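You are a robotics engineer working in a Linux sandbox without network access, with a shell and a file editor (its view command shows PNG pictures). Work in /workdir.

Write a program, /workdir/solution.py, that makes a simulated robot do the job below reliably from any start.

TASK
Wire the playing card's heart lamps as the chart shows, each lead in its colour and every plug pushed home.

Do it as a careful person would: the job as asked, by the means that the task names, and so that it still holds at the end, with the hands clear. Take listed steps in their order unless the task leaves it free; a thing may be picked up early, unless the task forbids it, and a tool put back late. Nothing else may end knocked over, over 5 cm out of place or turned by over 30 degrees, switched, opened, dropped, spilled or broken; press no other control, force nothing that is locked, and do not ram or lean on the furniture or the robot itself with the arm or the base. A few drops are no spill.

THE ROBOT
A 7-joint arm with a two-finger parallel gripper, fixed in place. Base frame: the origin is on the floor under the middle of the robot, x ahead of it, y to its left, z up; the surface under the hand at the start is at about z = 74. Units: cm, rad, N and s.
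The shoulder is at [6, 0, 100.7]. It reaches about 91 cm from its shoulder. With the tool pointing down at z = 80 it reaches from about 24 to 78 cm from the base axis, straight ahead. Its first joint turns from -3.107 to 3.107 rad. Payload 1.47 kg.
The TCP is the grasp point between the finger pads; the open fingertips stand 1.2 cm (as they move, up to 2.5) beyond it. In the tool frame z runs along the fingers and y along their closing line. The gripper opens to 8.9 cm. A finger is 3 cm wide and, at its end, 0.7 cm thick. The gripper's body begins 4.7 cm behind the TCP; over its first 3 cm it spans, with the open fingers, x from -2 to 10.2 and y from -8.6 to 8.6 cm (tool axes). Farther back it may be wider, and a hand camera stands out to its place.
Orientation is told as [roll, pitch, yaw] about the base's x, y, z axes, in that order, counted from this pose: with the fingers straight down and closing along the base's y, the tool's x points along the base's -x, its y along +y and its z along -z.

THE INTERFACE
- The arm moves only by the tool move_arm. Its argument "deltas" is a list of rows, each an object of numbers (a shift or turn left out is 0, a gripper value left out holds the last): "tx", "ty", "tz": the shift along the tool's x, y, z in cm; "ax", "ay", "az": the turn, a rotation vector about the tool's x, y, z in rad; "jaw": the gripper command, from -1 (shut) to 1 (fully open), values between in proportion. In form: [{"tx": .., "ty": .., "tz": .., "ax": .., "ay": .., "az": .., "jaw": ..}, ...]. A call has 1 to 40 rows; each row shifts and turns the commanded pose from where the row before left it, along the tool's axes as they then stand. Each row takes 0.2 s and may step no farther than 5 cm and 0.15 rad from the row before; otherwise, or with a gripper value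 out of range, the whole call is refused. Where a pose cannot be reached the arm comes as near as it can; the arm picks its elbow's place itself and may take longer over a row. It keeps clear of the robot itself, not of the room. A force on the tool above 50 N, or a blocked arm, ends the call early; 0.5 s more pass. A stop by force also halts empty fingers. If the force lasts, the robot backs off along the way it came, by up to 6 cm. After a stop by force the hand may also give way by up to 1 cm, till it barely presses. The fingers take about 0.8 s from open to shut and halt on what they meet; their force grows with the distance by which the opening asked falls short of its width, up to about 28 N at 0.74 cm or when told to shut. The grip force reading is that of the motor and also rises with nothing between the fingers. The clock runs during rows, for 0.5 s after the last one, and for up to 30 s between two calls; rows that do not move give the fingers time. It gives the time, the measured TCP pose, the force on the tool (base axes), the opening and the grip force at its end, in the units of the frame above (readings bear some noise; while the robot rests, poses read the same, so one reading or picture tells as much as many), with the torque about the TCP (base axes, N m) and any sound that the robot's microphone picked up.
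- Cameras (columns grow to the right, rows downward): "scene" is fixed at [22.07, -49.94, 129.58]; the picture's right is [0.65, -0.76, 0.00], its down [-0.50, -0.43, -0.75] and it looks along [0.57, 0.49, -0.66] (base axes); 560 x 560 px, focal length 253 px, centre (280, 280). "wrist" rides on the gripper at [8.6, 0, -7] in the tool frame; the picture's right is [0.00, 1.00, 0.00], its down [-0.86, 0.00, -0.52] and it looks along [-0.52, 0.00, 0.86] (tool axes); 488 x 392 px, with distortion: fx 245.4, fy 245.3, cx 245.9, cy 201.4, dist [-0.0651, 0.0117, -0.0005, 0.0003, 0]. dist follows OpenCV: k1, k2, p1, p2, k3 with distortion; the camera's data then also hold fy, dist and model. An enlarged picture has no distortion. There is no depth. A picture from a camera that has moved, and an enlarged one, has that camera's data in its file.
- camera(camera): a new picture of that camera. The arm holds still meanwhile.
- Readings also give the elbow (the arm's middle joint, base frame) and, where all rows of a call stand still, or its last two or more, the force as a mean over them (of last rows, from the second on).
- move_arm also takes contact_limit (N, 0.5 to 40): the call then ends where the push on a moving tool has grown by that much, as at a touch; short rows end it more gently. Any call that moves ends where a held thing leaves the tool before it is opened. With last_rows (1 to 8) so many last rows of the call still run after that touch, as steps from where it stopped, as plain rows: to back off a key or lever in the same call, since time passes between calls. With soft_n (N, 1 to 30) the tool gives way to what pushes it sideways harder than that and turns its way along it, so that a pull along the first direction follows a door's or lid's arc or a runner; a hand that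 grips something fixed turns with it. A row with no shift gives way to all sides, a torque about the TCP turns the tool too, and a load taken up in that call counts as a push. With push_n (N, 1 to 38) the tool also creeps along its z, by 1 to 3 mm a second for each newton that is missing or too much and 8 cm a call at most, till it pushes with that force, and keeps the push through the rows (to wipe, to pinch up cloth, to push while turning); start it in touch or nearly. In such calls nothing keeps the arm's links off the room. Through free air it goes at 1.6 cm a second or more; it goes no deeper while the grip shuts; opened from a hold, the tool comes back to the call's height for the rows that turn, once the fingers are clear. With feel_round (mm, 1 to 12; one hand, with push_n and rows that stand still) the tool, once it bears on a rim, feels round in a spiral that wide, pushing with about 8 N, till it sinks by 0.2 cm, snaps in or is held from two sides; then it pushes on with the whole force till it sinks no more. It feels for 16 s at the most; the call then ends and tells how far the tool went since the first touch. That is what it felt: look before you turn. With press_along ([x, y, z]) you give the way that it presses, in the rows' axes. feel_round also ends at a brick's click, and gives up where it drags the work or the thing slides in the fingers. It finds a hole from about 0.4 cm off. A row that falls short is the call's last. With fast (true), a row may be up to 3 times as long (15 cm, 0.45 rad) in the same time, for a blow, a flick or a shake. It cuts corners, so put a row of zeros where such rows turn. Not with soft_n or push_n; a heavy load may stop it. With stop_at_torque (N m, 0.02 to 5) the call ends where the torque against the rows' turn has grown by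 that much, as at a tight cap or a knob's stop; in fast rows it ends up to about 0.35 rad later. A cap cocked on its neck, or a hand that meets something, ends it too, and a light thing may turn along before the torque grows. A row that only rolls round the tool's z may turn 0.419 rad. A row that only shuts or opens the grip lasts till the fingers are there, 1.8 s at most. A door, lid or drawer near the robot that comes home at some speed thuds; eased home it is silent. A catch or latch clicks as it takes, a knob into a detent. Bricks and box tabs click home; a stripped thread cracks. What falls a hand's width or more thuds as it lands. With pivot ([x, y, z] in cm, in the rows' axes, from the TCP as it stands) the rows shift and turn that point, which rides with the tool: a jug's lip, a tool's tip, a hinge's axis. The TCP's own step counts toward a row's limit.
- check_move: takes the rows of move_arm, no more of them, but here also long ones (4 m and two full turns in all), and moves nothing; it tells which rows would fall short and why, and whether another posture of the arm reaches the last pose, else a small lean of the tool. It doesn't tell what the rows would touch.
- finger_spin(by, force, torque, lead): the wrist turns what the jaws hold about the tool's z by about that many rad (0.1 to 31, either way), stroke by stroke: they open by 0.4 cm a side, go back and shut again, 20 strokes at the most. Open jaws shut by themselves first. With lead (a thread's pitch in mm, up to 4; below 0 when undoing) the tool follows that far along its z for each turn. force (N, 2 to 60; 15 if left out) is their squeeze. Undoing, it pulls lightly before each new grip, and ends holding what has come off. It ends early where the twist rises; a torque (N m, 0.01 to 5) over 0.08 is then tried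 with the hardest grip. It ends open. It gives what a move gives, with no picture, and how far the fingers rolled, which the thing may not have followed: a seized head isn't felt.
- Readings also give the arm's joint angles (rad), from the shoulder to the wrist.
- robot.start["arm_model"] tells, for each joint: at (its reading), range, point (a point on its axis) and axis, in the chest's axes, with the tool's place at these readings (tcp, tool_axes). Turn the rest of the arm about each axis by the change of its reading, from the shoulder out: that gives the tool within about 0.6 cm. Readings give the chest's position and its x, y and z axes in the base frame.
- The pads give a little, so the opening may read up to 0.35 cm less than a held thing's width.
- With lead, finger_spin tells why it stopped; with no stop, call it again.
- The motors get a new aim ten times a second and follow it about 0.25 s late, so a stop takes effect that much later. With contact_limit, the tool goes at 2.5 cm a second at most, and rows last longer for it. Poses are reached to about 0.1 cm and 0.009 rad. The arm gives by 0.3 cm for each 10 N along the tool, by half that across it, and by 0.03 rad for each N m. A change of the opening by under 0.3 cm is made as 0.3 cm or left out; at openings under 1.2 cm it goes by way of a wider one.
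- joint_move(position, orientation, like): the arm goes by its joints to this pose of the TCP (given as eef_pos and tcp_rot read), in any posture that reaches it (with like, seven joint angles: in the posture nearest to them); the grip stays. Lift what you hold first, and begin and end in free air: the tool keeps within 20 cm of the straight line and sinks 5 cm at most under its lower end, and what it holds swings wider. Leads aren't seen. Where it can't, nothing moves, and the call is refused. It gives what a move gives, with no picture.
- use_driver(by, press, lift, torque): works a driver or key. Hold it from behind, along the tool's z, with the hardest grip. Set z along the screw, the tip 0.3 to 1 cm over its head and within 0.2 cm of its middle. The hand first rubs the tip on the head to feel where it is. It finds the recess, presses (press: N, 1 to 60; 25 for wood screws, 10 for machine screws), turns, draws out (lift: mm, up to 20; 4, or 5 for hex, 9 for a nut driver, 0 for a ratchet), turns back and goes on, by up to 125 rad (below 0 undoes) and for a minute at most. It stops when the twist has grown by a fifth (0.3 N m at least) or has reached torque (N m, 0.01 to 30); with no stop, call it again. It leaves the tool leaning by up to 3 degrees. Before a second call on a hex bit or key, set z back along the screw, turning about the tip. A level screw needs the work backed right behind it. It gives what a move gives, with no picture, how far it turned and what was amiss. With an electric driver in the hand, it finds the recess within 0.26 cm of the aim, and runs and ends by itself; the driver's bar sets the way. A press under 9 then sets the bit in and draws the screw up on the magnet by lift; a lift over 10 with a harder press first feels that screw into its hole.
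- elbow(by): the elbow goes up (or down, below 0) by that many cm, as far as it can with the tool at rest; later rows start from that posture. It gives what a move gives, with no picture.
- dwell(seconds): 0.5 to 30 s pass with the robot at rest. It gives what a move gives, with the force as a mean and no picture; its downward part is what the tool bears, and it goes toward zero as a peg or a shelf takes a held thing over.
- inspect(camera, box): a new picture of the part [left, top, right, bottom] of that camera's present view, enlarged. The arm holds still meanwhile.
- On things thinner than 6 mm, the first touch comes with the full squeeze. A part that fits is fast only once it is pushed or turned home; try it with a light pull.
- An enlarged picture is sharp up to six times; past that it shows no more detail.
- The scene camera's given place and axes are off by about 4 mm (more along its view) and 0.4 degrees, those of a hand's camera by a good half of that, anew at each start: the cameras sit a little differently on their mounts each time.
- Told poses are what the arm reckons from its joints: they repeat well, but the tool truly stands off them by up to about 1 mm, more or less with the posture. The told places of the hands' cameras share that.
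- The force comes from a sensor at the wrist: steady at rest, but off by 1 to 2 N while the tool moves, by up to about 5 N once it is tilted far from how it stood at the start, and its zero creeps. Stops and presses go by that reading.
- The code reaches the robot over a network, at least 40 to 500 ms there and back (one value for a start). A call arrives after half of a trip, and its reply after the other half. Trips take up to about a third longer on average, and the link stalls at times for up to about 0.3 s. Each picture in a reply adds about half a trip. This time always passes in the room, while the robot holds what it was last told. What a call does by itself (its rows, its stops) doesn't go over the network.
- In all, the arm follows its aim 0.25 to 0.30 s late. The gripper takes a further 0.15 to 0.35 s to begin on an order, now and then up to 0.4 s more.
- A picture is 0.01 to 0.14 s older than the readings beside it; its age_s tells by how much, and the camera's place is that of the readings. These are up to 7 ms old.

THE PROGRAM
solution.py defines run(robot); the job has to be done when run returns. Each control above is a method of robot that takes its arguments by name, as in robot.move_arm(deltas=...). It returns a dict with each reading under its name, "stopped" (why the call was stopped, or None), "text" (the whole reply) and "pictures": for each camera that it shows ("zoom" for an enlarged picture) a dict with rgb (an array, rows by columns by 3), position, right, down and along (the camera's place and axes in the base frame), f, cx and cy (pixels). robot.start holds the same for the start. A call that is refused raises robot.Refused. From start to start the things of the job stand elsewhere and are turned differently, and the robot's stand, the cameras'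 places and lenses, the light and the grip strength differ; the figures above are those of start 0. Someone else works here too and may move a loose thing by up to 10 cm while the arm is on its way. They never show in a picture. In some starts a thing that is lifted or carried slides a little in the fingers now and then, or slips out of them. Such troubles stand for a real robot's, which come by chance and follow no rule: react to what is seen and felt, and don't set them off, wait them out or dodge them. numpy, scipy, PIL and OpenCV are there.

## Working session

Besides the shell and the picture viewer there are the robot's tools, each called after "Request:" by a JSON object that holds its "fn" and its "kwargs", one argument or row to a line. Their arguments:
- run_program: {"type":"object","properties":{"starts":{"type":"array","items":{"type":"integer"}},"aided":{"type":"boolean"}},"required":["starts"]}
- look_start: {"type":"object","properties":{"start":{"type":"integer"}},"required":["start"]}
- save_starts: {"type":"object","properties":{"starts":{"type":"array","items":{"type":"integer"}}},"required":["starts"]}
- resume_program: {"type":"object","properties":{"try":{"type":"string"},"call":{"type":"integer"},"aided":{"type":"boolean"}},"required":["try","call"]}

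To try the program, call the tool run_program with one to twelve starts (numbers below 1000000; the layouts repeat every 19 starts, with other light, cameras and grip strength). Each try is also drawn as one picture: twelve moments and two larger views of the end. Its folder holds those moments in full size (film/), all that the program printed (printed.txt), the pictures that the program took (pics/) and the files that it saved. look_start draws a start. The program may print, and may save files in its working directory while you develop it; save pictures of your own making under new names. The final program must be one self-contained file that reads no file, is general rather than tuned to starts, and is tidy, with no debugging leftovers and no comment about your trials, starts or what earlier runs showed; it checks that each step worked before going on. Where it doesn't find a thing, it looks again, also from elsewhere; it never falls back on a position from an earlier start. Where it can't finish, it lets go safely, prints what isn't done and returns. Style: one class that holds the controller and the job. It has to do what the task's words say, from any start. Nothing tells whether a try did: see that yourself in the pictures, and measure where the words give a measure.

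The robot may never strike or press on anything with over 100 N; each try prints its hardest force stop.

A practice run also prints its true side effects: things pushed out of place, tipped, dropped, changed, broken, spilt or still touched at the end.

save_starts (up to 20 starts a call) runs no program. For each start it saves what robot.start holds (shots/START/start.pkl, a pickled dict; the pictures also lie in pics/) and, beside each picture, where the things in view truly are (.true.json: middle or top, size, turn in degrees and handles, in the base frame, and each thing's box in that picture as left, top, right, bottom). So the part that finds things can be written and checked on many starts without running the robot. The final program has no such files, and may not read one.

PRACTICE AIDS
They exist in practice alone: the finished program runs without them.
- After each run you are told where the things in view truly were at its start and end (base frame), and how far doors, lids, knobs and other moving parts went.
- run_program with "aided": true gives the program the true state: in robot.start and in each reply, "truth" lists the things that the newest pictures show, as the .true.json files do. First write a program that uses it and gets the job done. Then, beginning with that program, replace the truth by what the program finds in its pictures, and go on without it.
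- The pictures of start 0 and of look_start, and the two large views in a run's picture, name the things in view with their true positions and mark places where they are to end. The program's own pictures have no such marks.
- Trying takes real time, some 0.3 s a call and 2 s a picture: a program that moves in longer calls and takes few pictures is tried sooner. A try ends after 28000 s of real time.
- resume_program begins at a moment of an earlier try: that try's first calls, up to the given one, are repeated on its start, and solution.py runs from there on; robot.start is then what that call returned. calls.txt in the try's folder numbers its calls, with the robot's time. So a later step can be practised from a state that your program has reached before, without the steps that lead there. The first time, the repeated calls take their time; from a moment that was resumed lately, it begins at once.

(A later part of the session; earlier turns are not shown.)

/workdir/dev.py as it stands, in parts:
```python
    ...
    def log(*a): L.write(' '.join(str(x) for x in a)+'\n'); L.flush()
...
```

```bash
        forward, left = self.heading(self.card[2]), self.heading(self.card[2] + np.pi / 2)
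        for back, aside in ((0, 0), (0.5, 0), (0.3, 0.4), (0.3, -0.4)):
            self.aim(guess - (gap + back) * forward + aside * left, 0.15)
            ring = self.find_ring(self.shoot_held(), guess, self.held.colour)
            if ring is not None:
                return ring
        raise self.Failed('the socket is not seen')

    def relax(self, free):
        """Give way till the hand no longer pushes or pulls."""
        for _ in range(4):
            load = self.feel() - free
            if np.linalg.norm(load) < 1.5:
                return
            self.move(self.pos + load / 30, step=0.2)

    def push_home(self, ring):
        """Push the pin into the socket at ring; tells whether the plug went home."""
        forward, pin = self.heading(self.card[2]), self.PIN[self.held.colour]
        self.aim(ring - 0.3 * forward, 0.035)
        free, rot = self.feel(), self.rot
        self.move(self.pos + 1.1 * forward, rot, step=0.1, limit=6, rest=2)
        if (self.tip() - ring) @ forward < 0.3:
            return False
        for force in (17, 24):
            pressing = (free - self.feel()) @ forward
            self.move(self.pos + 2.5 * forward, rot, step=0.12, limit=max(force - pressing, 2), rest=2)
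            self.relax(free)
            slid = (self.find_rim(self.shoot_held()) - self.held.centre)[0]
            if (self.tip() - ring) @ forward - slid > pin - 0.17:
                return True
        return False

    def insert(self, name):
        """Plug the held plug into a socket, try it with a light pull and let go."""
        forward, held = self.heading(self.card[2]), self.held
        ring = self.socket(name)
        held.tip = held.centre - [self.BODY / 2 + self.PIN[held.colour], 0, 0]
        rot = self.attitude(self.card[2])
        if not self.move(ring - 2.3 * forward - rot @ held.tip, rot, step=0.4, limit=6):
            raise self.Failed('something is in the way')
        picture = self.shoot_held()
        self.find_pin(picture)
        if abs(held.rise) > 0.22:
            raise self.Failed('the plug sits askew in the fingers')
        seen = self.find_ring(picture, ring, held.colour)
        ring = self.sight_ring(ring, 1.5) if seen is None else seen
        for attempt in range(4):
            self.aim(ring - 0.9 * forward + 0.7 * self.UP, 0.2)
            if not self.touch(forward, 1.8):
                raise self.Failed('the socket was not felt')
            depth = (self.tip() - ring) @ forward
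            ring = self.sight_ring(ring + depth * (forward - self.UP), 1.1)
            if self.push_home(ring + self.UP * (0, 0, 0.08, -0.08)[attempt]):
                break
            self.aim(ring - 2.3 * forward, 0.2)
            self.find_pin(self.shoot_held())
        else:
            raise self.Failed('the plug did not go in')
        free, home = self.feel(), self.pos
        self.move(home - 0.25 * forward, step=0.1, rest=2)
        if (home - self.pos) @ forward > 0.18:
            raise self.Failed('the plug came out again')
        self.relax(free)
        self.grip(2.2)
        self.seated[name], self.held = held.colour, None
        self.lift(11)

EOF
cat > g_job.py <<'EOF'
    # ------------------------------------------------------------------ the job

    def entry(self, name):
        """The tool's pose with a held plug just before a socket."""
        return self.grasp_pose(self.socket(name) - 5.1 * self.heading(self.card[2]), self.card[2])

    def route(self, plug, name):
        """How to wind the wrist for taking a plug, and the elbow's swing at the socket.

        The swing is None where the plug has to be laid down and taken anew on the way.
        """
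        pos, rot = self.grasp_pose(plug.pos, plug.yaw)
        goal, level = self.entry(name)
        natural = self.wrist_angle(pos, rot)
        routes = []
        for near in (natural, natural - 2 * np.pi * np.sign(natural)):
            first = self.posture(pos, rot, near) if abs(near) < 3.8 else None
            wound = self.wound(goal, level, (pos, rot, near))
            last = self.posture(goal, level, wound) if abs(wound) < 4 else None
            if first is not None and last is not None:
                routes.append((max(abs(first[2]), abs(last[2])), near, last[2]))
        return min(routes)[1:] if routes else (natural, None)

    def choose(self, colour, name, anchor):
        """The plug on the map to take next, or None."""
        ends = self.find_leads(colour, anchor)
        loose = [end for end in ends if not end.socket]
        if anchor:
            if ends[-1].mate:
                return ends[-1].mate
            single = [end for end in loose if not end.mate
                      and np.linalg.norm(end.pos - self.socket(anchor)) < self.CABLE + 8]
            if len(single) == 1:
                single[0].mate, single[0].margin = ends[-1], 5.0
                return single[0]
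            return None

        def trouble(end):
            room = self.room(end)
            crossed = (self.on_map(room, end.course) < 0.6).mean()
            return (3 * (self.plug_room(end, room) < 0) + 2 * (self.plug_room(end.mate, room) < 0)
                    + 8 * crossed + 0.05 * abs(end.pos[1] - self.socket(name)[1])
                    + self.failures_near(end.pos))

        return min((end for end in loose if end.mate), key=trouble, default=None)

    def search(self, colour, name, anchor, side):
        """Look for the plug to take next, first from over the line y = side."""
        for y in (side, self.card[1] - np.sign(side - self.card[1]) * 30, self.card[1]):
            self.draw_map(self.overview(np.clip(y, -36, 36)))
            plug = self.choose(colour, name, anchor)
            if plug:
                return plug
        raise self.Failed(f'no {colour} plug was found')

    def deliver(self, name, anchor):
        """Carry the held plug to just over the way into a socket."""
        pos, rot = self.entry(name)
        pos[2], via, mate = self.pos[2], [], self.held.end.mate
        if not anchor and mate and np.linalg.norm(mate.pos - pos) > self.CABLE - 4:
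            across = self.to_card(mate.pos)[1] * self.SOCKETS[name][1] < 0
            if across:
                via = [self.from_card(-20, self.SOCKETS[name][1] * 0.6, pos[2] - self.table)]
        self.carry(pos, rot, via)

    def connect(self, colour, name, anchor, side):
        """Put a plug into a socket: the free end of the lead in anchor, or else a new lead's."""
        self.tried, drags = [], 0
        for _ in range(14):
            try:
                plug = self.search(colour, name, anchor, side)
                middle = plug.pos[1] if not anchor else (2 * plug.pos[1] + plug.mate.pos[1]) / 3
                side, room = middle, self.room(plug)
                free = self.plug_room(plug, room) - 0.5 * max(self.failures_near(plug.pos) - 1, 0)
                if not anchor and drags < 2:
                    free = min(free, self.plug_room(plug.mate, room))
                unsure = anchor and colour == 'green' and plug.margin < 3
                if free < -0.1 * drags or self.radius(plug.pos) > self.REACH + 1:
                    drags += 1
                    self.drag(plug, name)
                    continue
                near, elbow = self.route(plug, name)
                self.pick(plug, near, elbow or 0.0)
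                if elbow is None or unsure:
                    self.set_down(self.socket(name), anchor)
                    continue
                self.deliver(name, anchor)
                self.insert(name)
                mate = plug.mate.pos[1] if plug.mate else side
                return np.clip(mate, self.socket(name)[1] - 22, self.socket(name)[1] + 22)
            except self.Failed as failure:
                print(f'{name}: {failure}')
                self.recover(name, anchor)
        raise self.Failed(f'the {colour} lead is not in {name}')

    def recover(self, name, anchor):
        """Lay down whatever the fingers hold and rise clear."""
        if self.held and self.opening > 0.9:
            try:
                if self.off_modules(self.pos) < 5 and self.pos[2] < self.table + 6:
                    self.move(self.pos + 2.3 * self.rot[:, 0], step=0.3, limit=20)
                self.set_down(self.socket(name), anchor)
            except self.Failed:
                self.let_go()
        self.held = None
        self.grip(2.2)
        self.lift(11)

    def run(self):
        self.find_card()
        self.calibrate()
        self.find_card()
        for colour, first, second in self.CHART:
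            side = self.card[1] + 30 * np.sign(self.SOCKETS[first][1] + self.SOCKETS[second][1] + 0.1)
            side = self.connect(colour, first, None, side)
            self.connect(colour, second, first, side)
            print(f'{colour} lead: {first} to {second}')
        self.overview(self.card[1])


def run(robot):
    CardWirer(robot).run()
EOF
cd /workdir && cat > dev.py <<'EOF'

# ---- development wrapper ----
import pickle,time,traceback
_plain=run
def run(robot):
    L=open('log.txt','w'); W=CardWirer; st=dict(n=0,depth=0,pics=[])
    def log(*a): L.write(' '.join(str(x) for x in a)+'\n'); L.flush()
    def fmt(v):
        if isinstance(v,np.ndarray): return '<rot %.2f %.2f>'%(W.yaw_of(v),np.arcsin(-v[2,0])) if v.shape==(3,3) else (str(np.round(v,2).tolist()) if v.size<9 else '<arr>')
        if isinstance(v,(float,np.floating)): return '%.3f'%v
        if isinstance(v,Item):
            if hasattr(v,'rgb'): return '<pic %s>'%getattr(v,'n','')
            return '{'+' '.join(k+'='+(fmt(x) if k not in('mate','end') else (fmt(x.pos) if x else 'None')) for k,x in vars(v).items() if k not in('course',))+'}'
        if isinstance(v,(list,tuple)): return '('+','.join(fmt(x) for x in v)+')'
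        if callable(v): return '<f>'
        return str(v)
    def wrap(name,state=False,enter=False):
        f=getattr(W,name)
        def g(s,*a,**k):
            ind='  '*st['depth']
            if enter: log('%.0f'%s.reply['clock'],ind+'>'+name,*[fmt(x) for x in a]); st['depth']+=1
            try: r=f(s,*a,**k)
            except W.Failed as e: log('%.0f'%s.reply['clock'],ind+'!'+name,e); raise
            finally: st['depth']-=enter
            if not enter or r is not None:
                log('%.0f'%s.reply['clock'],ind+name,*([] if enter else [fmt(x) for x in a]+[f'{x}={fmt(y)}' for x,y in k.items()]),'->',fmt(r),
                    *(['@',fmt(s.pos),'F',fmt(s.force),'o',s.opening,'j',fmt(s.joints[[2,6]]),str(s.reply['stopped'] or '')[:50],'SNAP' if 'snap' in s.reply['text'] else '','#%d'%st['n']] if state else []))
            if name in('find_pin',): log('   held',fmt(s.held))
            return r
        setattr(W,name,g)
    for n in 'find_card calibrate connect search pick drag set_down deliver insert recover push_home let_go'.split(): wrap(n,enter=True)
    for n in 'move swing grip touch'.split(): wrap(n,state=True)
    for n in DEV_PLAIN: wrap(n)
    sh=W.shoot
    def shoot(s,box):
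        p=sh(s,box); p.n=len(st['pics']); st['pics'].append(1)
        pickle.dump(dict(f=p.f,centre=p.centre,eye=p.eye,axes=p.axes,pos=s.pos,rot=s.rot,white=s.white,table=s.table,card=s.card,seated=dict(s.seated),held=None if s.held is None else {k:v for k,v in vars(s.held).items() if k!='end'},jpg=cv2.imencode('.png',p.rgb.astype(np.uint8))[1]),PK); PK.flush()
        return p
    PK=open('shots.pkl','wb'); W.shoot=shoot
    class Count:
        Refused=robot.Refused; start=robot.start
        def __getattr__(s,n):
            def f(**k): st['n']+=1; return getattr(robot,n)(**k)
            return f
    dm=W.draw_map
    def draw_map(s,pics): log('   map from pics',[p.n for p in pics]); return dm(s,pics)
    W.draw_map=draw_map
    t=time.time()
    try: DEV_MAIN(Count())
    finally: log('real %.0f s'%(time.time()-t))
DEV_PLAIN='match_card fit_fingers find_leads choose route fit_plug find_rim find_pin find_ring plan_drag find_cable plug_room'.split()
DEV_MAIN=_plain
EOF
cat > build.sh <<'EOF'
#!/bin/bash
cd /workdir; cat src/*.py > core.py
if [ "$1" = final ]; then cp core.py solution.py; else cat core.py dev.py $1 > solution.py; fi
python3 -m py_compile solution.py && wc -l solution.py
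EOF
chmod +x build.sh; cat > x1.py <<'EOF'
CardWirer.CHART=CardWirer.CHART[:1]
EOF
./build.sh x1.py; cat > t7.py <<'EOF'
from off import *
from base import rpy2R
for i in (0,5,7,12,16):
    P=pickle.load(open(f'scan/{i}.pkl','rb')); w=CardWirer(Fake(i)); p=P['fing']; w.note(p['o'])
    print(i,w.fit_fingers(conv(p),p['o']['opening']))
for i in range(19):
    P=pickle.load(open(f'scan/{i}.pkl','rb')); w=CardWirer(Fake(i)); t=time.time()
    w.card,sc=w.match_card([conv(P[k]) for k in P if k[0]=='C']); s=f'{i} '
    for side,c,name in (('L','green','2 OUT'),('R','green','2 IN'),('L','red','battery'),('R','blue','button')):
        w.draw_map([conv(P[k]) for k in P if k[0]==side]); e=w.choose(c,name,None); r=w.room(e)
        a,b=w.plug_room(e,r),w.plug_room(e.mate,r); s+=f'| {a:.1f} {b:.1f} '
        if min(a,b)<0: g,sh=w.plan_drag(e,name); s+=f'drag s{g.length} l{g.lean} c{g.cost:.0f} {np.round(sh[:2]).astype(int)}'
        else: n,el=w.route(e,name); s+=f'{n:.1f} {el if el is None else round(el,1)}'
    print(s,'%.0fs'%(time.time()-t))
EOF
python3 t7.py
```

```text
1228 solution.py
0 (array([-0.05145826,  0.31079002,  0.02155794]), np.float64(0.6203631162643433))
5 (array([ 0.18073266,  0.08734155, -0.35208918]), np.float64(0.5730388760566711))
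7 (array([-0.15606093, -0.18381152,  0.52049644]), np.float64(0.6508289575576782))
12 (array([-0.08733491, -0.1217374 ,  0.2882198 ]), np.float64(0.5921223759651184))
16 (array([ 0.06613786, -0.1876372 ,  0.06793552]), np.float64(0.5510180592536926))
0 | 2.0 -0.1 drag s19.5 l0 c0 [-17   5]| -0.8 -0.5 drag s19.5 l0 c0 [-12   2]| -3.1 -6.1 drag s19.5 l0 c0 [-17   5]| -11.9 -11.7 drag s21.5 l0 c2 [-36  11] 6s
1 | -8.7 -8.1 drag s31.5 l0 c0 [-36 -11]| 0.3 1.1 2.4 0.0| -0.6 -0.1 drag s22.5 l0 c0 [-15   7]| -8.4 -9.8 drag s20.5 l0 c0 [-20   0] 6s
2 | -0.6 -0.7 drag s19.5 l0 c0 [-6  1]| -0.7 -2.8 drag s19.5 l0 c0 [-12   0]| 0.2 -3.4 drag s19.5 l0 c0 [-16   2]| 1.5 1.9 2.7 -0.5 6s
3 | 2.0 -0.8 drag s19.5 l0 c0 [-6 -1]| -0.0 -0.4 drag s19.5 l0 c0 [-7  4]| -4.7 -5.7 drag s21.5 l0 c0 [-15   4]| -12.8 -14.7 drag s19.5 l0 c0 [-23   7] 6s
4 | -2.2 -1.9 drag s21.5 l0 c0 [-10   0]| -9.2 -10.5 drag s8.5 l0 c0 [-32  -5]| 2.0 1.2 -2.6 0.2| 0.3 -0.9 drag s21.5 l0 c0 [-17  -5] 6s
5 | 0.2 1.9 3.0 0.0| -8.2 -10.4 drag s13.5 l0 c0 [-31   9]| -0.1 -1.0 drag s19.5 l0 c0 [-10  -1]| 1.9 1.3 2.1 0.0 6s
6 | 0.8 -3.5 drag s14.5 l0 c0 [-20  -3]| -0.8 -0.6 drag s19.5 l0 c0 [-5  3]| -12.6 -13.9 drag s27.5 l0.15 c1 [-31  -9]| -10.7 -13.2 drag s18.5 l0 c0 [-24   3] 7s
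7 | -2.8 -5.1 drag s19.5 l0 c0 [-16   0]| -8.1 -10.4 drag s19.5 l0 c0 [-20   0]| 0.0 -0.1 drag s20.5 l0 c0 [-18  -3]| 1.5 2.0 3.0 -0.5 6s
8 | -0.3 -0.9 drag s21.5 l0 c0 [-15   4]| -9.6 -10.3 drag s20.5 l0 c0 [-22   0]| -13.8 -13.2 drag s28.5 l0.15 c1 [-22  -3]| 0.2 0.7 2.7 -0.5 6s
9 | 0.6 0.0 -2.6 1.3| -7.9 -6.8 drag s20.5 l0 c0 [-19   6]| 0.9 0.9 -2.9 0.7| -3.9 -3.9 drag s20.5 l0 c0 [-24  -4] 6s
10 | 0.5 2.0 3.1 0.0| -11.1 -14.1 drag s18.5 l0 c0 [-30  -4]| -9.7 -12.2 drag s16.5 l0 c0 [-22   0]| 0.3 -0.9 drag s21.5 l0 c0 [-14  -2] 6s
11 | -2.5 -5.8 drag s7.5 l0 c0 [-24   0]| -13.4 -14.8 drag s19.5 l0 c0 [-22  10]| 2.1 -0.9 drag s20.5 l0 c0 [-6  2]| -0.8 -1.6 drag s21.5 l0 c0 [-14  -2] 6s
12 | 0.4 2.0 3.2 0.0| -11.4 -14.0 drag s19.5 l0 c0 [-26   3]| 0.2 -1.5 drag s19.5 l0 c0 [-10   1]| 0.4 -0.7 drag s19.5 l0 c0 [-10   1] 6s
13 | 0.5 -1.0 drag s15.5 l0 c0 [-10  -3]| -0.7 -3.9 drag s19.5 l0 c0 [-16  -2]| -0.5 -0.7 drag s19.5 l0 c0 [-18  -3]| -13.4 -13.9 drag s20.5 l0 c0 [-24  -4] 6s
14 | -4.2 -8.1 drag s10.5 l0 c0 [-18   0]| 1.8 1.6 3.2 0.0| -11.2 -13.8 drag s2.5 l0.45 c4 [-21  -7]| 2.0 -1.3 drag s21.5 l0 c0 [-12  -2] 6s
15 | -3.2 -6.5 drag s22.5 l0 c0 [-25  12]| 1.3 -0.3 drag s20.5 l0 c0 [-12  -2]| 0.8 -1.3 drag s19.5 l0 c0 [-8  2]| -9.2 -13.0 drag s16.5 l0.15 c1 [-32  -5] 6s
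16 | 1.8 -0.5 drag s20.5 l0 c0 [-10   3]| 1.9 0.4 2.4 0.0| 1.8 1.9 -2.7 0.7| -10.1 -13.6 drag s19.5 l0.15 c1 [-32  -5] 6s
17 | 0.4 0.2 -2.6 1.3| -5.3 -7.3 drag s19.5 l0 c0 [-15   4]| -0.6 -0.2 drag s27.5 l0 c0 [-10   0]| -1.6 -1.1 drag s16.5 l0 c0 [-20   9] 6s
18 | 1.9 1.8 -2.5 1.0| -7.1 -10.5 drag s19.5 l0 c0 [-24  -4]| 1.1 0.5 -3.0 0.2| 0.6 1.9 2.6 -0.5 6s
```

Request:
{"fn": "run_program", "kwargs": {
  "starts": [0,5,14]
}}

```text
start 0: the program crashed; ended at 267 s after 217 calls; force stops 0; side effects: none; picture: runs/013_start0/film.png
truly, at the start (base frame, cm): red lead middle [64.6, 31.9, 74.2]; red plug middle [76.5, 29.9, 74.6], turned -110.0 degrees; red plug middle [75.0, 25.7, 74.6], turned -110.0 degrees; blue lead middle [69.3, -31.5, 74.5]; blue plug middle [80.9, -35.1, 74.6], turned -119.0 degrees; blue plug middle [78.8, -38.9, 74.6], turned -119.0 degrees; green lead middle [50.8, -34.2, 74.3]; green plug middle [63.2, -33.7, 74.6], turned -102.0 degrees; green plug middle [62.4, -38.2, 74.6], turned -98.0 degrees; green lead middle [63.2, -39.9, 74.2]; green plug middle [74.1, -45.5, 74.6], turned -127.0 degrees; green plug middle [71.5, -49.0, 74.6], turned -127.0 degrees; green lead middle [52.3, 17.3, 74.2]; green plug middle [64.1, 19.5, 74.6], turned -82.0 degrees; green plug middle [64.7, 15.2, 74.6], turned -82.0 degrees; green lead middle [66.6, 42.3, 74.2]
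truly, at the end (base frame, cm): red lead middle [64.6, 31.9, 74.2]; red plug middle [76.5, 29.9, 74.6], turned -110.0 degrees; red plug middle [75.0, 25.7, 74.6], turned -110.0 degrees; blue lead middle [69.3, -31.5, 74.5]; blue plug middle [80.9, -35.1, 74.6], turned -119.0 degrees; blue plug middle [78.8, -38.9, 74.6], turned -119.0 degrees; green lead middle [50.8, -34.2, 74.3]; green plug middle [63.2, -33.7, 74.6], turned -102.0 degrees; green plug middle [62.4, -38.2, 74.6], turned -98.0 degrees; green lead middle [63.2, -39.9, 74.2]; green plug middle [74.1, -45.5, 74.6], turned -127.0 degrees; green plug middle [71.5, -49.0, 74.6], turned -127.0 degrees; green lead middle [34.0, 21.6, 74.2]; green plug middle [45.3, 24.2, 74.6], turned -97.0 degrees; green plug middle [46.1, 15.4, 74.6], turned -88.0 degrees; green lead middle [66.6, 42.3, 74.2]
2 OUT: a pose is out of reach
2 OUT: a pose is out of reach
2 OUT: a pose is out of reach
2 OUT: a pose is out of reach
2 OUT: a pose is out of reach
2 OUT: a pose is out of reach
2 OUT: a pose is out of reach
2 OUT: a pose is out of reach
2 OUT: a pose is out of reach
2 OUT: a pose is out of reach
2 OUT: a pose is out of reach
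2 OUT: a pose is out of reach
2 OUT: a pose is out of reach
Traceback (most recent call last):
  File "solution.py", line 1224, in run
    try: DEV_MAIN(Count())
         ~~~~~~~~^^^^^^^^^
  File "solution.py", line 1175, in run
    CardWirer(robot).run()
    ~~~~~~~~~~~~~~~~~~~~^^
  File "solution.py", line 1168, in run
    side = self.connect(colour, first, None, side)
  File "solution.py", line 1197, in g
    try: r=f(s,*a,**k)
           ~^^^^^^^^^^
  File "solution.py", line 1147, in connect
    raise self.Failed(f'the {colour} lead is not in {name}')
<run_path>.CardWirer.Failed: the green lead is not in 2 OUT

start 5: the program crashed; ended at 597 s after 405 calls; force stops 0; side effects: none; picture: runs/013_start5/film.png
truly, at the start (base frame, cm): red lead middle [60.0, 26.0, 74.2]; red plug middle [71.3, 30.1, 74.6], turned -80.0 degrees; red plug middle [72.1, 25.8, 74.6], turned -80.0 degrees; blue lead middle [52.6, -39.7, 74.2]; blue plug middle [64.0, -35.0, 74.6], turned -58.0 degrees; green lead middle [65.7, -41.0, 74.3]; green plug middle [77.1, -39.7, 74.6], turned -66.0 degrees; green lead middle [59.1, -47.3, 74.3]; green plug middle [70.8, -46.2, 74.6], turned -100.0 degrees; green plug middle [71.3, -51.1, 74.6], turned -97.0 degrees; green lead middle [56.6, 16.3, 74.2]; green plug middle [67.5, 20.1, 74.6], turned -67.0 degrees; green plug middle [69.2, 16.0, 74.6], turned -67.0 degrees; green lead middle [52.9, 35.6, 74.2]; green plug middle [65.0, 37.4, 74.6], turned -92.0 degrees; green plug middle [64.9, 33.0, 74.6], turned -92.0 degrees
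truly, at the end (base frame, cm): red lead middle [60.0, 26.0, 74.2]; blue lead middle [52.6, -39.7, 74.2]; blue plug middle [61.6, -31.3, 74.6], turned -58.0 degrees; blue plug middle [64.0, -35.0, 74.6], turned -58.0 degrees; green lead middle [65.7, -41.0, 74.3]; green plug middle [77.1, -39.7, 74.6], turned -66.0 degrees; green lead middle [59.1, -47.3, 74.3]; green plug middle [70.8, -46.2, 74.6], turned -100.0 degrees; green plug middle [71.3, -51.1, 74.6], turned -97.0 degrees; green lead middle [44.0, -1.0, 74.2]; green plug middle [39.6, -18.6, 74.6], turned -135.0 degrees; green lead middle [52.9, 35.6, 74.2]
2 OUT: the fingers landed on something
2 OUT: something is in the way
2 OUT: a pose is out of reach
2 OUT: a pose is out of reach
2 OUT: a pose is out of reach
2 OUT: a pose is out of reach
2 OUT: a pose is out of reach
2 OUT: a pose is out of reach
2 OUT: a pose is out of reach
2 OUT: a pose is out of reach
2 OUT: a pose is out of reach
2 OUT: a pose is out of reach
2 OUT: a pose is out of reach
Traceback (most recent call last):
  File "solution.py", line 1224, in run
    try: DEV_MAIN(Count())
         ~~~~~~~~^^^^^^^^^
  File "solution.py", line 1175, in run
    CardWirer(robot).run()
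    ~~~~~~~~~~~~~~~~~~~~^^
  File "solution.py", line 1168, in run
    side = self.connect(colour, first, None, side)
  File "solution.py", line 1197, in g
    try: r=f(s,*a,**k)
           ~^^^^^^^^^^
  File "solution.py", line 1147, in connect
    raise self.Failed(f'the {colour} lead is not in {name}')
<run_path>.CardWirer.Failed: the green lead is not in 2 OUT

start 14: the program ran to its end; ended at 1017 s after 674 calls; force stops 0; side effects: none; picture: runs/013_start14/film.png
truly, at the start (base frame, cm): red lead middle [69.2, 38.0, 74.2]; red plug middle [81.3, 37.8, 74.6], turned -101.0 degrees; red plug middle [80.4, 33.7, 74.6], turned -108.0 degrees; blue lead middle [57.4, -26.9, 74.2]; blue plug middle [69.7, -26.4, 74.6], turned -98.0 degrees; blue plug middle [69.1, -30.8, 74.6], turned -98.0 degrees; green lead middle [69.9, -35.9, 74.2]; green lead middle [49.5, -37.4, 74.2]; green plug middle [60.3, -43.3, 74.6], turned -129.0 degrees; green plug middle [57.6, -46.7, 74.6], turned -129.0 degrees; green lead middle [68.2, 34.0, 74.3]; green plug middle [79.2, 28.5, 74.6], turned -128.0 degrees; green plug middle [76.5, 25.1, 74.6], turned -127.0 degrees; green lead middle [61.8, 39.0, 74.4]; green plug middle [72.5, 45.3, 74.6], turned -70.0 degrees; green plug middle [73.9, 41.1, 74.6], turned -71.0 degrees
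truly, at the end (base frame, cm): red lead middle [68.6, 36.9, 74.2]; red plug middle [80.4, 37.9, 74.6], turned -95.0 degrees; red plug middle [80.4, 33.7, 74.6], turned -104.0 degrees; blue lead middle [57.4, -26.9, 74.2]; blue plug middle [69.7, -26.4, 74.6], turned -98.0 degrees; blue plug middle [69.1, -30.8, 74.6], turned -98.0 degrees; green lead middle [69.9, -35.9, 74.2]; green plug middle [81.8, -39.1, 74.6], turned -120.0 degrees; green plug middle [79.6, -42.9, 74.6], turned -120.0 degrees; green lead middle [49.5, -37.4, 74.2]; green plug middle [60.3, -43.3, 74.6], turned -129.0 degrees; green plug middle [57.6, -46.7, 74.6], turned -129.0 degrees; green lead middle [31.5, 0.6, 74.2]; green plug middle [45.6, 10.8, 74.6], turned -57.0 degrees; green plug middle [36.1, -14.4, 74.6], turned -124.0 degrees; green lead middle [47.1, -2.0, 74.8]
2 OUT: the plug sits askew in the fingers
2 OUT: a move was refused: it found no way there; nothing moved
3 IN: the plug did not go in
green lead: 2 OUT to 3 IN
```

```bash
cd /workdir; wc -l src/*.py; cut -c1-210 runs/013_start5/log.txt | head -90
```

```text
  124 src/a_head.py
  129 src/b_arm.py
  179 src/c_cam.py
  170 src/d_leads.py
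  326 src/e_pick.py
  125 src/f_insert.py
  122 src/g_job.py
 1175 total
0 >find_card
2   grip 0 -> None @ [46.08, 26.83, 100.13] F [0.0, 0.0, -0.1] o 0.0 j [0.16, -2.55]   #1
6   swing [45.4, 0.0, 112.0] <rot 3.14 -0.00> -> None @ [45.34, -0.02, 112.0] F [0.1, 0.0, -0.2] o 0.0 j [-0.01, 0.0]   #2
9   swing [51.17, 0.0, 108.28] <rot 3.14 -0.63> -> None @ [51.14, -0.0, 108.22] F [0.4, -0.1, 0.0] o 0.0 j [-0.01, 0.0]   #6
10   match_card (<pic 0>,<pic 1>,<pic 2>,<pic 3>) -> ([56.2, -6.56, -0.0],0.826)
   map from pics [0, 1, 2, 3]
10 >calibrate
14   swing [36.0, -7.0, 87.54] <rot 3.14 -0.00> -> None @ [36.07, -6.99, 87.6] F [-0.1, -0.1, -0.4] o 0.0 j [-0.01, -0.22]   #10
16   grip 4.000 -> None @ [36.0, -6.93, 87.5] F [0.0, 0.1, -0.3] o 4.0 j [-0.01, -0.22]   #11
20   fit_fingers <pic 4> 4.000 -> ([0.07, 0.18, -0.39],0.632)
22   grip 2.200 -> None @ [35.95, -7.03, 87.51] F [0.1, 0.1, -0.3] o 2.21 j [-0.01, -0.22]   #17
26   move [36.0, -7.0, 78.04] <rot 3.14 -0.00> step=0.500 limit=5 -> True @ [35.96, -7.03, 78.06] F [0.1, 0.0, -0.1] o 2.21 j [-0.02, -0.23]   #18
32   move [35.96, -7.03, 74.06] <rot -3.14 0.00> step=0.100 limit=2.000 -> False @ [36.06, -7.03, 76.53] F [0.1, -0.1, 0.3] o 2.21 j [-0.02, -0.23] stopped in row 17: the force on the tool changed b  #20
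34   move [35.96, -7.03, 74.06] <rot -3.14 0.00> step=0.100 limit=2.000 -> False @ [36.06, -7.03, 76.53] F [0.0, 0.0, 0.1] o 2.21 j [-0.02, -0.23] stopped in row 2: the force on the tool changed by  #22
36   move [35.96, -7.03, 74.06] <rot -3.14 0.00> step=0.100 limit=2.000 -> False @ [36.07, -7.03, 76.53] F [0.1, -0.1, 0.0] o 2.21 j [-0.02, -0.23] stopped in row 2: the force on the tool changed by  #24
38   move [35.96, -7.03, 74.06] <rot -3.14 0.00> step=0.100 limit=2.000 -> False @ [36.04, -7.01, 76.53] F [0.1, -0.1, 0.0] o 2.21 j [-0.02, -0.23] stopped in row 3: the force on the tool changed by  #26
40   move [35.96, -7.03, 74.06] <rot -3.14 0.00> step=0.100 limit=2.000 -> False @ [36.07, -7.03, 76.53] F [0.2, -0.2, 0.2] o 2.21 j [-0.02, -0.23] stopped in row 3: the force on the tool changed by  #28
42   touch [-0.0, -0.0, -1.0] 4 -> True @ [36.07, -7.03, 76.53] F [0.1, -0.1, 0.0] o 2.21 j [-0.02, -0.23]   #29
42 >find_card
46   move [36.07, -7.03, 87.53] step=1.500 limit=10 -> True @ [36.0, -7.02, 87.46] F [0.0, 0.0, -0.2] o 2.21 j [-0.02, -0.23]   #30
48   grip 0 -> None @ [35.99, -7.02, 87.46] F [0.1, -0.1, -0.2] o 0.0 j [-0.02, -0.23]   #31
50   swing [45.4, 0.0, 111.99] <rot 3.14 -0.00> -> None @ [45.37, 0.02, 111.99] F [-0.2, 0.1, -0.3] o 0.0 j [0.0, 0.0]   #32
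53   swing [51.17, 0.0, 108.27] <rot 3.14 -0.63> -> None @ [51.16, -0.03, 108.22] F [0.1, -0.2, 0.0] o 0.0 j [0.0, -0.0]   #36
54   match_card (<pic 5>,<pic 6>,<pic 7>,<pic 8>) -> ([56.2, -6.86, -0.0],0.844)
   map from pics [5, 6, 7, 8]
54 >connect green 2 OUT None 23.141
54   >search green 2 OUT None 23.141
57     grip 0 -> None @ [51.17, -0.03, 108.24] F [0.0, -0.2, -0.1] o 0.0 j [0.0, -0.0]   #40
59     swing [45.4, 23.14, 111.99] <rot 3.14 -0.00> -> None @ [45.42, 23.19, 112.02] F [0.2, 0.2, -0.6] o 0.0 j [0.04, 0.53]   #41
62     swing [51.17, 23.14, 108.27] <rot 3.14 -0.63> -> None @ [51.18, 23.14, 108.22] F [0.1, -0.3, -0.2] o 0.0 j [0.04, 0.86]   #45
   map from pics [9, 10, 11, 12]
63     find_leads green None -> ({colour=green pos=[64.9, 37.48, 74.39] yaw=0.000 score=0.882 socket=None mate=[64.8, 33.08, 74.39] margin=39.925 cost=4.075},{colour=green pos=[69.0, 15.98, 74.39] yaw=0.419 sco
63     plug_room {colour=green pos=[64.9, 37.48, 74.39] yaw=0.000 score=0.882 socket=None mate=[64.8, 33.08, 74.39] margin=39.925 cost=4.075} <arr> -> 1.163
63     plug_room {colour=green pos=[64.8, 33.08, 74.39] yaw=0.000 score=0.858 socket=None mate=[64.9, 37.48, 74.39] margin=39.925 cost=4.075} <arr> -> 1.948
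63     plug_room {colour=green pos=[69.0, 15.98, 74.39] yaw=0.419 score=0.864 socket=None mate=[67.4, 20.08, 74.39] margin=38.555 cost=5.445} <arr> -> 0.154
63     plug_room {colour=green pos=[67.4, 20.08, 74.39] yaw=0.419 score=0.844 socket=None mate=[69.0, 15.98, 74.39] margin=38.555 cost=5.445} <arr> -> 1.910
63     plug_room {colour=green pos=[64.8, 33.08, 74.39] yaw=0.000 score=0.858 socket=None mate=[64.9, 37.48, 74.39] margin=39.925 cost=4.075} <arr> -> 1.948
63     plug_room {colour=green pos=[64.9, 37.48, 74.39] yaw=0.000 score=0.882 socket=None mate=[64.8, 33.08, 74.39] margin=39.925 cost=4.075} <arr> -> 1.163
63     plug_room {colour=green pos=[67.4, 20.08, 74.39] yaw=0.419 score=0.844 socket=None mate=[69.0, 15.98, 74.39] margin=38.555 cost=5.445} <arr> -> 1.910
63     plug_room {colour=green pos=[69.0, 15.98, 74.39] yaw=0.419 score=0.864 socket=None mate=[67.4, 20.08, 74.39] margin=38.555 cost=5.445} <arr> -> 0.154
63     choose green 2 OUT None -> {colour=green pos=[69.0, 15.98, 74.39] yaw=0.419 score=0.864 socket=None mate=[67.4, 20.08, 74.39] margin=38.555 cost=5.445}
63   search -> {colour=green pos=[69.0, 15.98, 74.39] yaw=0.419 score=0.864 socket=None mate=[67.4, 20.08, 74.39] margin=38.555 cost=5.445}
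63   plug_room {colour=green pos=[69.0, 15.98, 74.39] yaw=0.419 score=0.864 socket=None mate=[67.4, 20.08, 74.39] margin=38.555 cost=5.445} <arr> -> 0.154
63   plug_room {colour=green pos=[67.4, 20.08, 74.39] yaw=0.419 score=0.844 socket=None mate=[69.0, 15.98, 74.39] margin=38.555 cost=5.445} <arr> -> 1.910
63   route {colour=green pos=[69.0, 15.98, 74.39] yaw=0.419 score=0.864 socket=None mate=[67.4, 20.08, 74.39] margin=38.555 cost=5.445} 2 OUT -> (2.970,0.000)
63   >pick {colour=green pos=[69.0, 15.98, 74.39] yaw=0.419 score=0.864 socket=None mate=[67.4, 20.08, 74.39] margin=38.555 cost=5.445} 2.970 0.000
66     grip 2.200 -> None @ [51.19, 23.13, 108.24] F [0.3, -0.3, -0.1] o 2.21 j [0.04, 0.86]   #49
69     swing [65.24, 23.07, 87.33] <rot 0.42 -0.00> 2.970 0.000 -> None @ [65.27, 23.07, 87.33] F [0.0, 0.1, 0.0] o 2.21 j [-0.44, 2.92]   #50
72     swing [68.5, 15.76, 84.33] <rot 0.42 -0.00> 2.970 0.000 -> None @ [68.53, 15.74, 84.34] F [0.2, -0.1, 0.0] o 2.21 j [-0.13, 2.91]   #53
73     fit_plug (<pic 13>,<pic 14>) {colour=green pos=[69.0, 15.98, 74.39] yaw=0.419 score=0.864 socket=None mate=[67.4, 20.08, 74.39] margin=38.555 cost=5.445} -> ([68.98, 16.04, 74.42, 0.37, -0.1],0.863)
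77     move [68.65, 15.91, 78.31] <rot 0.37 -0.10> step=0.500 limit=5 -> True @ [68.65, 15.86, 78.35] F [0.0, 0.0, 0.0] o 2.21 j [-0.14, 2.97]   #56
78     move [68.65, 15.92, 77.91] <rot 0.37 -0.10> step=0.500 limit=8 -> True @ [68.64, 15.88, 77.91] F [-0.1, -0.1, -0.2] o 2.21 j [-0.14, 2.96]   #58
79     move [68.65, 15.92, 77.01] <rot 0.37 -0.10> step=0.250 limit=4 -> True @ [68.69, 16.01, 77.05] F [-0.4, -0.1, 1.4] o 2.21 j [-0.14, 2.96]   #59
81     move [68.69, 16.01, 76.01] <rot 0.37 -0.10> step=0.100 limit=2.000 -> False @ [68.68, 16.01, 77.04] F [0.0, 0.1, 0.9] o 2.21 j [-0.14, 2.96] stopped in row 3: the force on the tool changed by  #61
84     move [68.69, 16.01, 76.01] <rot 0.37 -0.10> step=0.100 limit=2.000 -> False @ [68.69, 16.01, 77.05] F [-0.1, 0.1, 0.5] o 2.21 j [-0.14, 2.96] stopped in row 4: the force on the tool changed by  #63
86     move [68.69, 16.01, 76.01] <rot 0.37 -0.10> step=0.100 limit=2.000 -> False @ [68.7, 16.01, 77.04] F [-0.1, 0.1, 0.5] o 2.21 j [-0.14, 2.96] stopped in row 3: the force on the tool changed by  #65
89     move [68.69, 16.01, 76.01] <rot 0.37 -0.10> step=0.100 limit=2.000 -> False @ [68.69, 16.0, 77.05] F [0.0, 0.2, 0.5] o 2.21 j [-0.14, 2.96] stopped in row 4: the force on the tool changed by  #67
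91     move [68.69, 16.01, 76.01] <rot 0.37 -0.10> step=0.100 limit=2.000 -> False @ [68.71, 16.0, 77.05] F [-0.2, 0.0, 0.6] o 2.21 j [-0.14, 2.96] stopped in row 3: the force on the tool changed by  #69
92     touch [-0.0, -0.0, -1.0] 1.040 -> True @ [68.71, 16.0, 77.05] F [-0.1, 0.1, 0.2] o 2.21 j [-0.14, 2.96]   #70
92   !pick the fingers landed on something
92   >recover 2 OUT None
93     grip 2.200 -> None @ [68.71, 16.0, 77.05] F [-0.1, 0.1, 0.1] o 2.21 j [-0.14, 2.96]   #71
98     move [68.71, 16.0, 87.53] step=1.500 limit=10 -> True @ [68.67, 15.92, 87.57] F [0.1, -0.1, -0.1] o 2.21 j [-0.16, 2.97]   #72
98   >search green 2 OUT None 15.982
99     grip 0 -> None @ [68.67, 15.92, 87.56] F [0.1, -0.1, -0.3] o 0.0 j [-0.16, 2.97]   #73
103     swing [45.4, 15.98, 111.99] <rot 3.14 -0.00> -> None @ [45.4, 15.92, 111.94] F [0.0, -0.1, -0.3] o 0.0 j [0.02, 0.39]   #74
106     swing [51.17, 15.98, 108.27] <rot 3.14 -0.63> -> None @ [51.2, 15.96, 108.26] F [0.4, -0.2, 0.0] o 0.0 j [-0.01, 0.66]   #78
   map from pics [16, 17, 18, 19]
107     find_leads green None -> ({colour=green pos=[64.9, 37.47, 74.39] yaw=0.000 score=0.901 socket=None mate=[64.8, 33.07, 74.39] margin=40.376 cost=3.624},{colour=green pos=[64.8, 33.07, 74.39] yaw=0.000 sc
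107     plug_room {colour=green pos=[64.9, 37.47, 74.39] yaw=0.000 score=0.901 socket=None mate=[64.8, 33.07, 74.39] margin=40.376 cost=3.624} <arr> -> 1.168
107     plug_room {colour=green pos=[64.8, 33.07, 74.39] yaw=0.000 score=0.893 socket=None mate=[64.9, 37.47, 74.39] margin=40.376 cost=3.624} <arr> -> 1.948
107     plug_room {colour=green pos=[64.8, 33.07, 74.39] yaw=0.000 score=0.893 socket=None mate=[64.9, 37.47, 74.39] margin=40.376 cost=3.624} <arr> -> 1.948
107     plug_room {colour=green pos=[64.9, 37.47, 74.39] yaw=0.000 score=0.901 socket=None mate=[64.8, 33.07, 74.39] margin=40.376 cost=3.624} <arr> -> 1.168
107     plug_room {colour=green pos=[67.4, 20.07, 74.39] yaw=0.419 score=0.865 socket=None mate=[69.0, 15.97, 74.39] margin=37.598 cost=6.402} <arr> -> 1.910
107     plug_room {colour=green pos=[69.0, 15.97, 74.39] yaw=0.419 score=0.857 socket=None mate=[67.4, 20.07, 74.39] margin=37.598 cost=6.402} <arr> -> 0.143
107     plug_room {colour=green pos=[69.0, 15.97, 74.39] yaw=0.419 score=0.857 socket=None mate=[67.4, 20.07, 74.39] margin=37.598 cost=6.402} <arr> -> 0.143
107     plug_room {colour=green pos=[67.4, 20.07, 74.39] yaw=0.419 score=0.865 socket=None mate=[69.0, 15.97, 74.39] margin=37.598 cost=6.402} <arr> -> 1.910
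107     choose green 2 OUT None -> {colour=green pos=[67.4, 20.07, 74.39] yaw=0.419 score=0.865 socket=None mate=[69.0, 15.97, 74.39] margin=37.598 cost=6.402}
107   search -> {colour=green pos=[67.4, 20.07, 74.39] yaw=0.419 score=0.865 socket=None mate=[69.0, 15.97, 74.39] margin=37.598 cost=6.402}
107   plug_room {colour=green pos=[67.4, 20.07, 74.39] yaw=0.419 score=0.865 socket=None mate=[69.0, 15.97, 74.39] margin=37.598 cost=6.402} <arr> -> 1.910
107   plug_room {colour=green pos=[69.0, 15.97, 74.39] yaw=0.419 score=0.857 socket=None mate=[67.4, 20.07, 74.39] margin=37.598 cost=6.402} <arr> -> 0.143
107   route {colour=green pos=[67.4, 20.07, 74.39] yaw=0.419 score=0.865 socket=None mate=[69.0, 15.97, 74.39] margin=37.598 cost=6.402} 2 OUT -> (3.038,0.000)
107   >pick {colour=green pos=[67.4, 20.07, 74.39] yaw=0.419 score=0.865 socket=None mate=[69.0, 15.97, 74.39] margin=37.598 cost=6.402} 3.038 0.000
110     grip 2.200 -> None @ [51.21, 15.95, 108.27] F [0.3, -0.3, -0.1] o 2.21 j [-0.01, 0.66]   #82
114     swing [63.64, 27.16, 87.33] <rot 0.42 -0.00> 3.038 0.000 -> None @ [63.63, 27.18, 87.35] F [-0.1, 0.2, 0.1] o 2.21 j [-0.61, 2.93]   #83
116     swing [66.9, 19.85, 84.33] <rot 0.42 -0.00> 3.038 0.000 -> None @ [66.87, 19.77, 84.33] F [0.1, -0.6, -0.2] o 2.21 j [-0.29, 2.92]   #86
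117     fit_plug (<pic 20>,<pic 21>) {colour=green pos=[67.4, 20.07, 74.39] yaw=0.419 score=0.865 socket=None mate=[69.0, 15.97, 74.39] margin=37.598 cost=6.402} -> ([67.32, 20.11, 74.37, 0.38, -0.08],0.860)
121     move [66.95, 19.96, 78.25] <rot 0.38 -0.08> step=0.500 limit=5 -> True @ [66.87, 19.98, 78.21] F [0.1, -0.1, 0.2] o 2.21 j [-0.28, 2.95]   #89
122     move [66.97, 19.98, 77.85] <rot 0.38 -0.08> step=0.500 limit=8 -> True @ [67.03, 20.0, 77.93] F [-0.2, -0.3, -0.1] o 2.21 j [-0.29, 2.96]   #91
124     move [66.97, 19.98, 76.95] <rot 0.38 -0.08> step=0.250 limit=4 -> True @ [67.0, 20.01, 76.96] F [0.1, 0.0, 0.0] o 2.21 j [-0.28, 2.95]   #92
```

```bash
cd /workdir; cat > lg.sh <<'EOF'
#!/bin/bash
# lg.sh run start from to [all]
f=/workdir/runs/$1_start$2/log.txt
if [ -z "$5" ]; then flt='plug_room|find_leads|search|map from|choose| swing | grip [02]\.'; else flt='plug_room|find_leads|search|choose'; fi
awk -v a=$3 -v b=$4 '{if($1+0>0)t=$1+0} t>=a && t<=b' $f | grep -Ev "$flt" | sed -E 's/colour=//g; s/ socket=None//g; s/ score=[0-9.]+//g; s/ cost=[0-9.]+//g; s/stopped in row ([0-9]+).*  /STOP\1 /; s/step=[0-9.]+ //; s/-0\.0([],])/0\1/g; s/, /,/g; s/ +/ /g; s/([0-9]\.[0-9]{2})[0-9]/\1/g' | cut -c1-${W:-170}
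EOF
chmod +x lg.sh; tail -qn1 runs/013*/log.txt; ./lg.sh 013 5 124 215 | grep -v "limit=2.00"; echo; ./lg.sh 013 0 60 130 | grep -v "limit=2.00"
```

```text
real 371 s
real 1764 s
real 898 s
124 move [66.97,19.98,76.95] <rot 0.38 -0.08> limit=4 -> True @ [67.0,20.01,76.96] F [0.1,0.0,0.0] o 2.21 j [-0.28,2.95] #92
137 touch [0,0,-1.0] 1.01 -> True @ [67.03,20.02,76.69] F [0.0,0.0,0.1] o 2.21 j [-0.28,2.95] #103
139 grip 0 -> None @ [67.03,20.02,76.68] F [0.2,-0.2,-0.1] o 1.15 j [-0.28,2.95] #104
139 find_rim <pic 23> -> [-0.5,0.04,2.28]
142 move [67.03,20.02,83.03] limit=10 -> True @ [66.97,19.95,83.1] F [0.0,-0.1,-0.5] o 1.15 j [-0.3,2.96] #106
142 find_rim <pic 24> -> [-0.52,0.03,2.28]
142 >deliver 2 OUT None
163 move [36.2,-16.58,83.1] <rot -0.00 -0.00> limit=6 -> True @ [36.16,-16.5,83.19] F [0.2,0.0,-0.5] o 1.15 j [-0.72,2.83] #109
171 move [50.55,-23.06,83.1] <rot -0.00 -0.00> limit=6 -> True @ [50.6,-23.14,83.09] F [0.3,-0.1,-0.4] o 1.15 j [-0.7,2.42] #111
171 >insert 2 OUT
174 move [50.6,-23.1,78.27] <rot -0.00 -0.00> limit=6 -> True @ [50.53,-23.09,78.27] F [0.2,-0.1,0.0] o 1.15 j [-0.64,2.36] #112
174 find_rim <pic 25> -> [-0.5,0.07,2.28]
174 find_pin <pic 25> -> 0.11
 held {green centre=[-0.5,0.07,2.28] rise=0.00 tip=[-3.3,0.07,2.28] end=[67.34,20.13,74.37]}
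174 find_ring <pic 25> [56.2,-23.06,75.99] green -> [56.2,-23.2,75.91]
176 move [52.0,-23.26,78.89] <rot -0.00 -0.00> limit=8 -> True @ [52.04,-23.26,78.86] F [0.1,0.1,-0.2] o 1.15 j [-0.63,2.37] #114
191 touch [1.0,0,0.0] 1.80 -> True @ [53.17,-23.26,78.91] F [-0.3,-0.2,0.0] o 1.15 j [-0.63,2.39] #125
192 move [52.07,-23.26,77.91] <rot -0.00 -0.00> limit=8 -> True @ [52.06,-23.27,77.91] F [0.1,0.0,-0.1] o 1.15 j [-0.62,2.35] #126
192 find_ring <pic 26> [56.47,-23.2,75.64] green -> [56.47,-23.2,75.72]
192 >push_home [56.47,-23.2,75.72]
194 move [52.87,-23.26,77.99] <rot -0.00 -0.00> limit=8 -> True @ [52.85,-23.31,78.05] F [0.4,-0.1,-0.1] o 1.15 j [-0.61,2.36] #128
195 move [52.87,-23.26,77.99] <rot -0.00 -0.00> limit=8 -> True @ [52.83,-23.25,77.9] F [0.2,-0.1,-0.2] o 1.15 j [-0.61,2.37] #129
195 move [52.87,-23.26,77.99] <rot -0.00 -0.00> limit=8 -> True @ [52.95,-23.32,78.05] F [0.1,-0.1,-0.3] o 1.15 j [-0.61,2.36] #130
196 move [52.87,-23.26,77.99] <rot -0.00 -0.00> limit=8 -> True @ [52.85,-23.22,78.01] F [0.1,0.1,-0.2] o 1.15 j [-0.61,2.36] #131
201 move [53.95,-23.22,78.01] <rot 0.00 -0.00> limit=6 rest=2 -> False @ [53.59,-23.25,77.85] F [-0.5,-0.3,-0.3] o 1.15 j [-0.61,2.37] STOP13 #133
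204 move [56.09,-23.25,77.85] <rot 0.00 -0.00> limit=16.50 rest=2 -> False @ [53.89,-23.25,77.88] F [0.9,-0.6,-0.5] o 1.15 j [-0.61,2.38] STOP7 #135
206 move [53.96,-23.29,77.82] -> True @ [53.87,-23.24,77.86] F [0.8,-0.5,0.1] o 1.15 j [-0.6,2.37] #137
207 find_rim <pic 27> -> [-0.58,0.06,2.28]
211 move [56.37,-23.24,77.86] <rot 0.00 -0.00> limit=24.10 rest=2 -> False @ [53.95,-23.26,77.81] F [-0.2,-0.1,-0.5] o 1.15 j [-0.61,2.38] STOP11 #141
213 move [53.84,-23.24,77.81] -> True @ [53.93,-23.26,77.78] F [0.9,-0.4,-2.9] o 1.15 j [-0.6,2.37] #143
215 move [53.95,-23.27,77.7] -> True @ [53.93,-23.26,77.78] F [0.0,0.3,-0.6] o 1.15 j [-0.6,2.37] #145

62 >drag {green pos=[64.1,19.34,74.41] yaw=0.10 mate=[64.6,14.94,74.41] margin=40.66} 2 OUT
62 plan_drag {green pos=[64.1,19.34,74.41] yaw=0.10 mate=[64.6,14.94,74.41] margin=40.66} 2 OUT -> ({point=[43.26,17.69,74.01] yaw=-1.53 lean=0 length=19.50},[-17.28,5.03
65 grip 1.90 -> None @ [51.15,22.91,108.23] F [0.2,-0.8,-0.5] o 1.87 j [0.04,0.85] #49
68 find_cable <pic 13> {point=[43.51,17.7,74.21] yaw=-1.48 lean=0 length=19.50} green -> None
72 move [43.51,17.7,78.55] <rot -1.49 -0.00> limit=5 -> True @ [43.58,17.67,78.53] F [0.0,0.2,-0.2] o 1.87 j [-0.13,-1.23] #52
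72 find_cable <pic 14> {point=[43.51,17.7,74.41] yaw=-1.38 lean=0 length=19.50} green -> None
74 move [43.51,17.7,77.35] <rot -1.39 -0.00> limit=4 -> True @ [43.57,17.72,77.36] F [0.3,-0.1,-0.3] o 1.87 j [-0.11,-1.35] #54
79 move [43.57,17.72,76.06] <rot -1.38 -0.00> limit=3.50 -> False @ [43.58,17.72,76.55] F [-0.3,-0.1,0.7] o 1.87 j [-0.1,-1.36] STOP13 #56
81 move [43.57,17.72,76.06] <rot -1.38 -0.00> limit=3.50 -> False @ [43.61,17.73,76.55] F [-0.3,-0.3,0.4] o 1.87 j [-0.1,-1.36] STOP3 #58
83 move [43.57,17.72,76.06] <rot -1.38 -0.00> limit=3.50 -> False @ [43.58,17.76,76.55] F [-0.1,-0.2,0.5] o 1.87 j [-0.1,-1.35] STOP3 #60
86 move [43.57,17.72,76.06] <rot -1.38 -0.00> limit=3.50 -> False @ [43.59,17.75,76.55] F [0.2,-0.3,0.3] o 1.87 j [-0.1,-1.35] STOP4 #62
88 move [43.57,17.72,76.06] <rot -1.38 -0.00> limit=3.50 -> False @ [43.59,17.76,76.55] F [0.2,-0.3,0.3] o 1.87 j [-0.1,-1.35] STOP4 #64
90 touch [0,0,-1.0] 1.30 force=3.50 -> True @ [43.6,17.76,76.55] F [0.3,-0.6,0.5] o 1.87 j [-0.1,-1.35] #65
91 grip 0 -> None @ [43.59,17.76,76.53] F [0.2,-0.2,0.4] o 0.29 j [-0.1,-1.35] #66
92 move [43.59,17.76,78.13] limit=6 -> True @ [43.58,17.75,78.18] F [-0.4,-0.3,-0.7] o 0.29 j [-0.1,-1.35] #67
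100 move [26.3,22.78,78.18] limit=6 -> True @ [26.28,22.64,78.04] F [0.2,-0.2,-0.5] o 0.29 j [0.11,-0.95] #68
100 >let_go
101 move [26.28,22.64,77.55] limit=4 -> True @ [26.27,22.71,77.53] F [-0.4,-0.2,-0.6] o 0.25 j [0.11,-0.94] #69
107 touch [0,0,-1.0] 1.40 -> True @ [26.31,22.78,76.61] F [0.3,-0.2,0.4] o 0.25 j [0.11,-0.94] #72
113 move [26.3,22.78,87.55] limit=10 -> True @ [26.21,22.67,87.59] F [0.2,-0.1,-0.1] o 2.23 j [0.09,-0.97] #74
115 grip 0 -> None @ [26.21,22.66,87.57] F [0.1,-0.1,0.0] o 0.0 j [0.09,-0.97] #75
122 route {green pos=[45.9,15.25,74.41] yaw=0.00 mate=[45.1,24.05,74.41] margin=40.31} 2 OUT -> (3.51,0.00)
122 >pick {green pos=[45.9,15.25,74.41] yaw=0.00 mate=[45.1,24.05,74.41] margin=40.31} 3.51 0.00
125 !swing a pose is out of reach
125 !pick a pose is out of reach
125 >recover 2 OUT None
127 grip 0 -> None @ [51.13,19.34,108.29] F [0.7,-0.8,-0.7] o 0.0 j [0.05,0.75] #86
```

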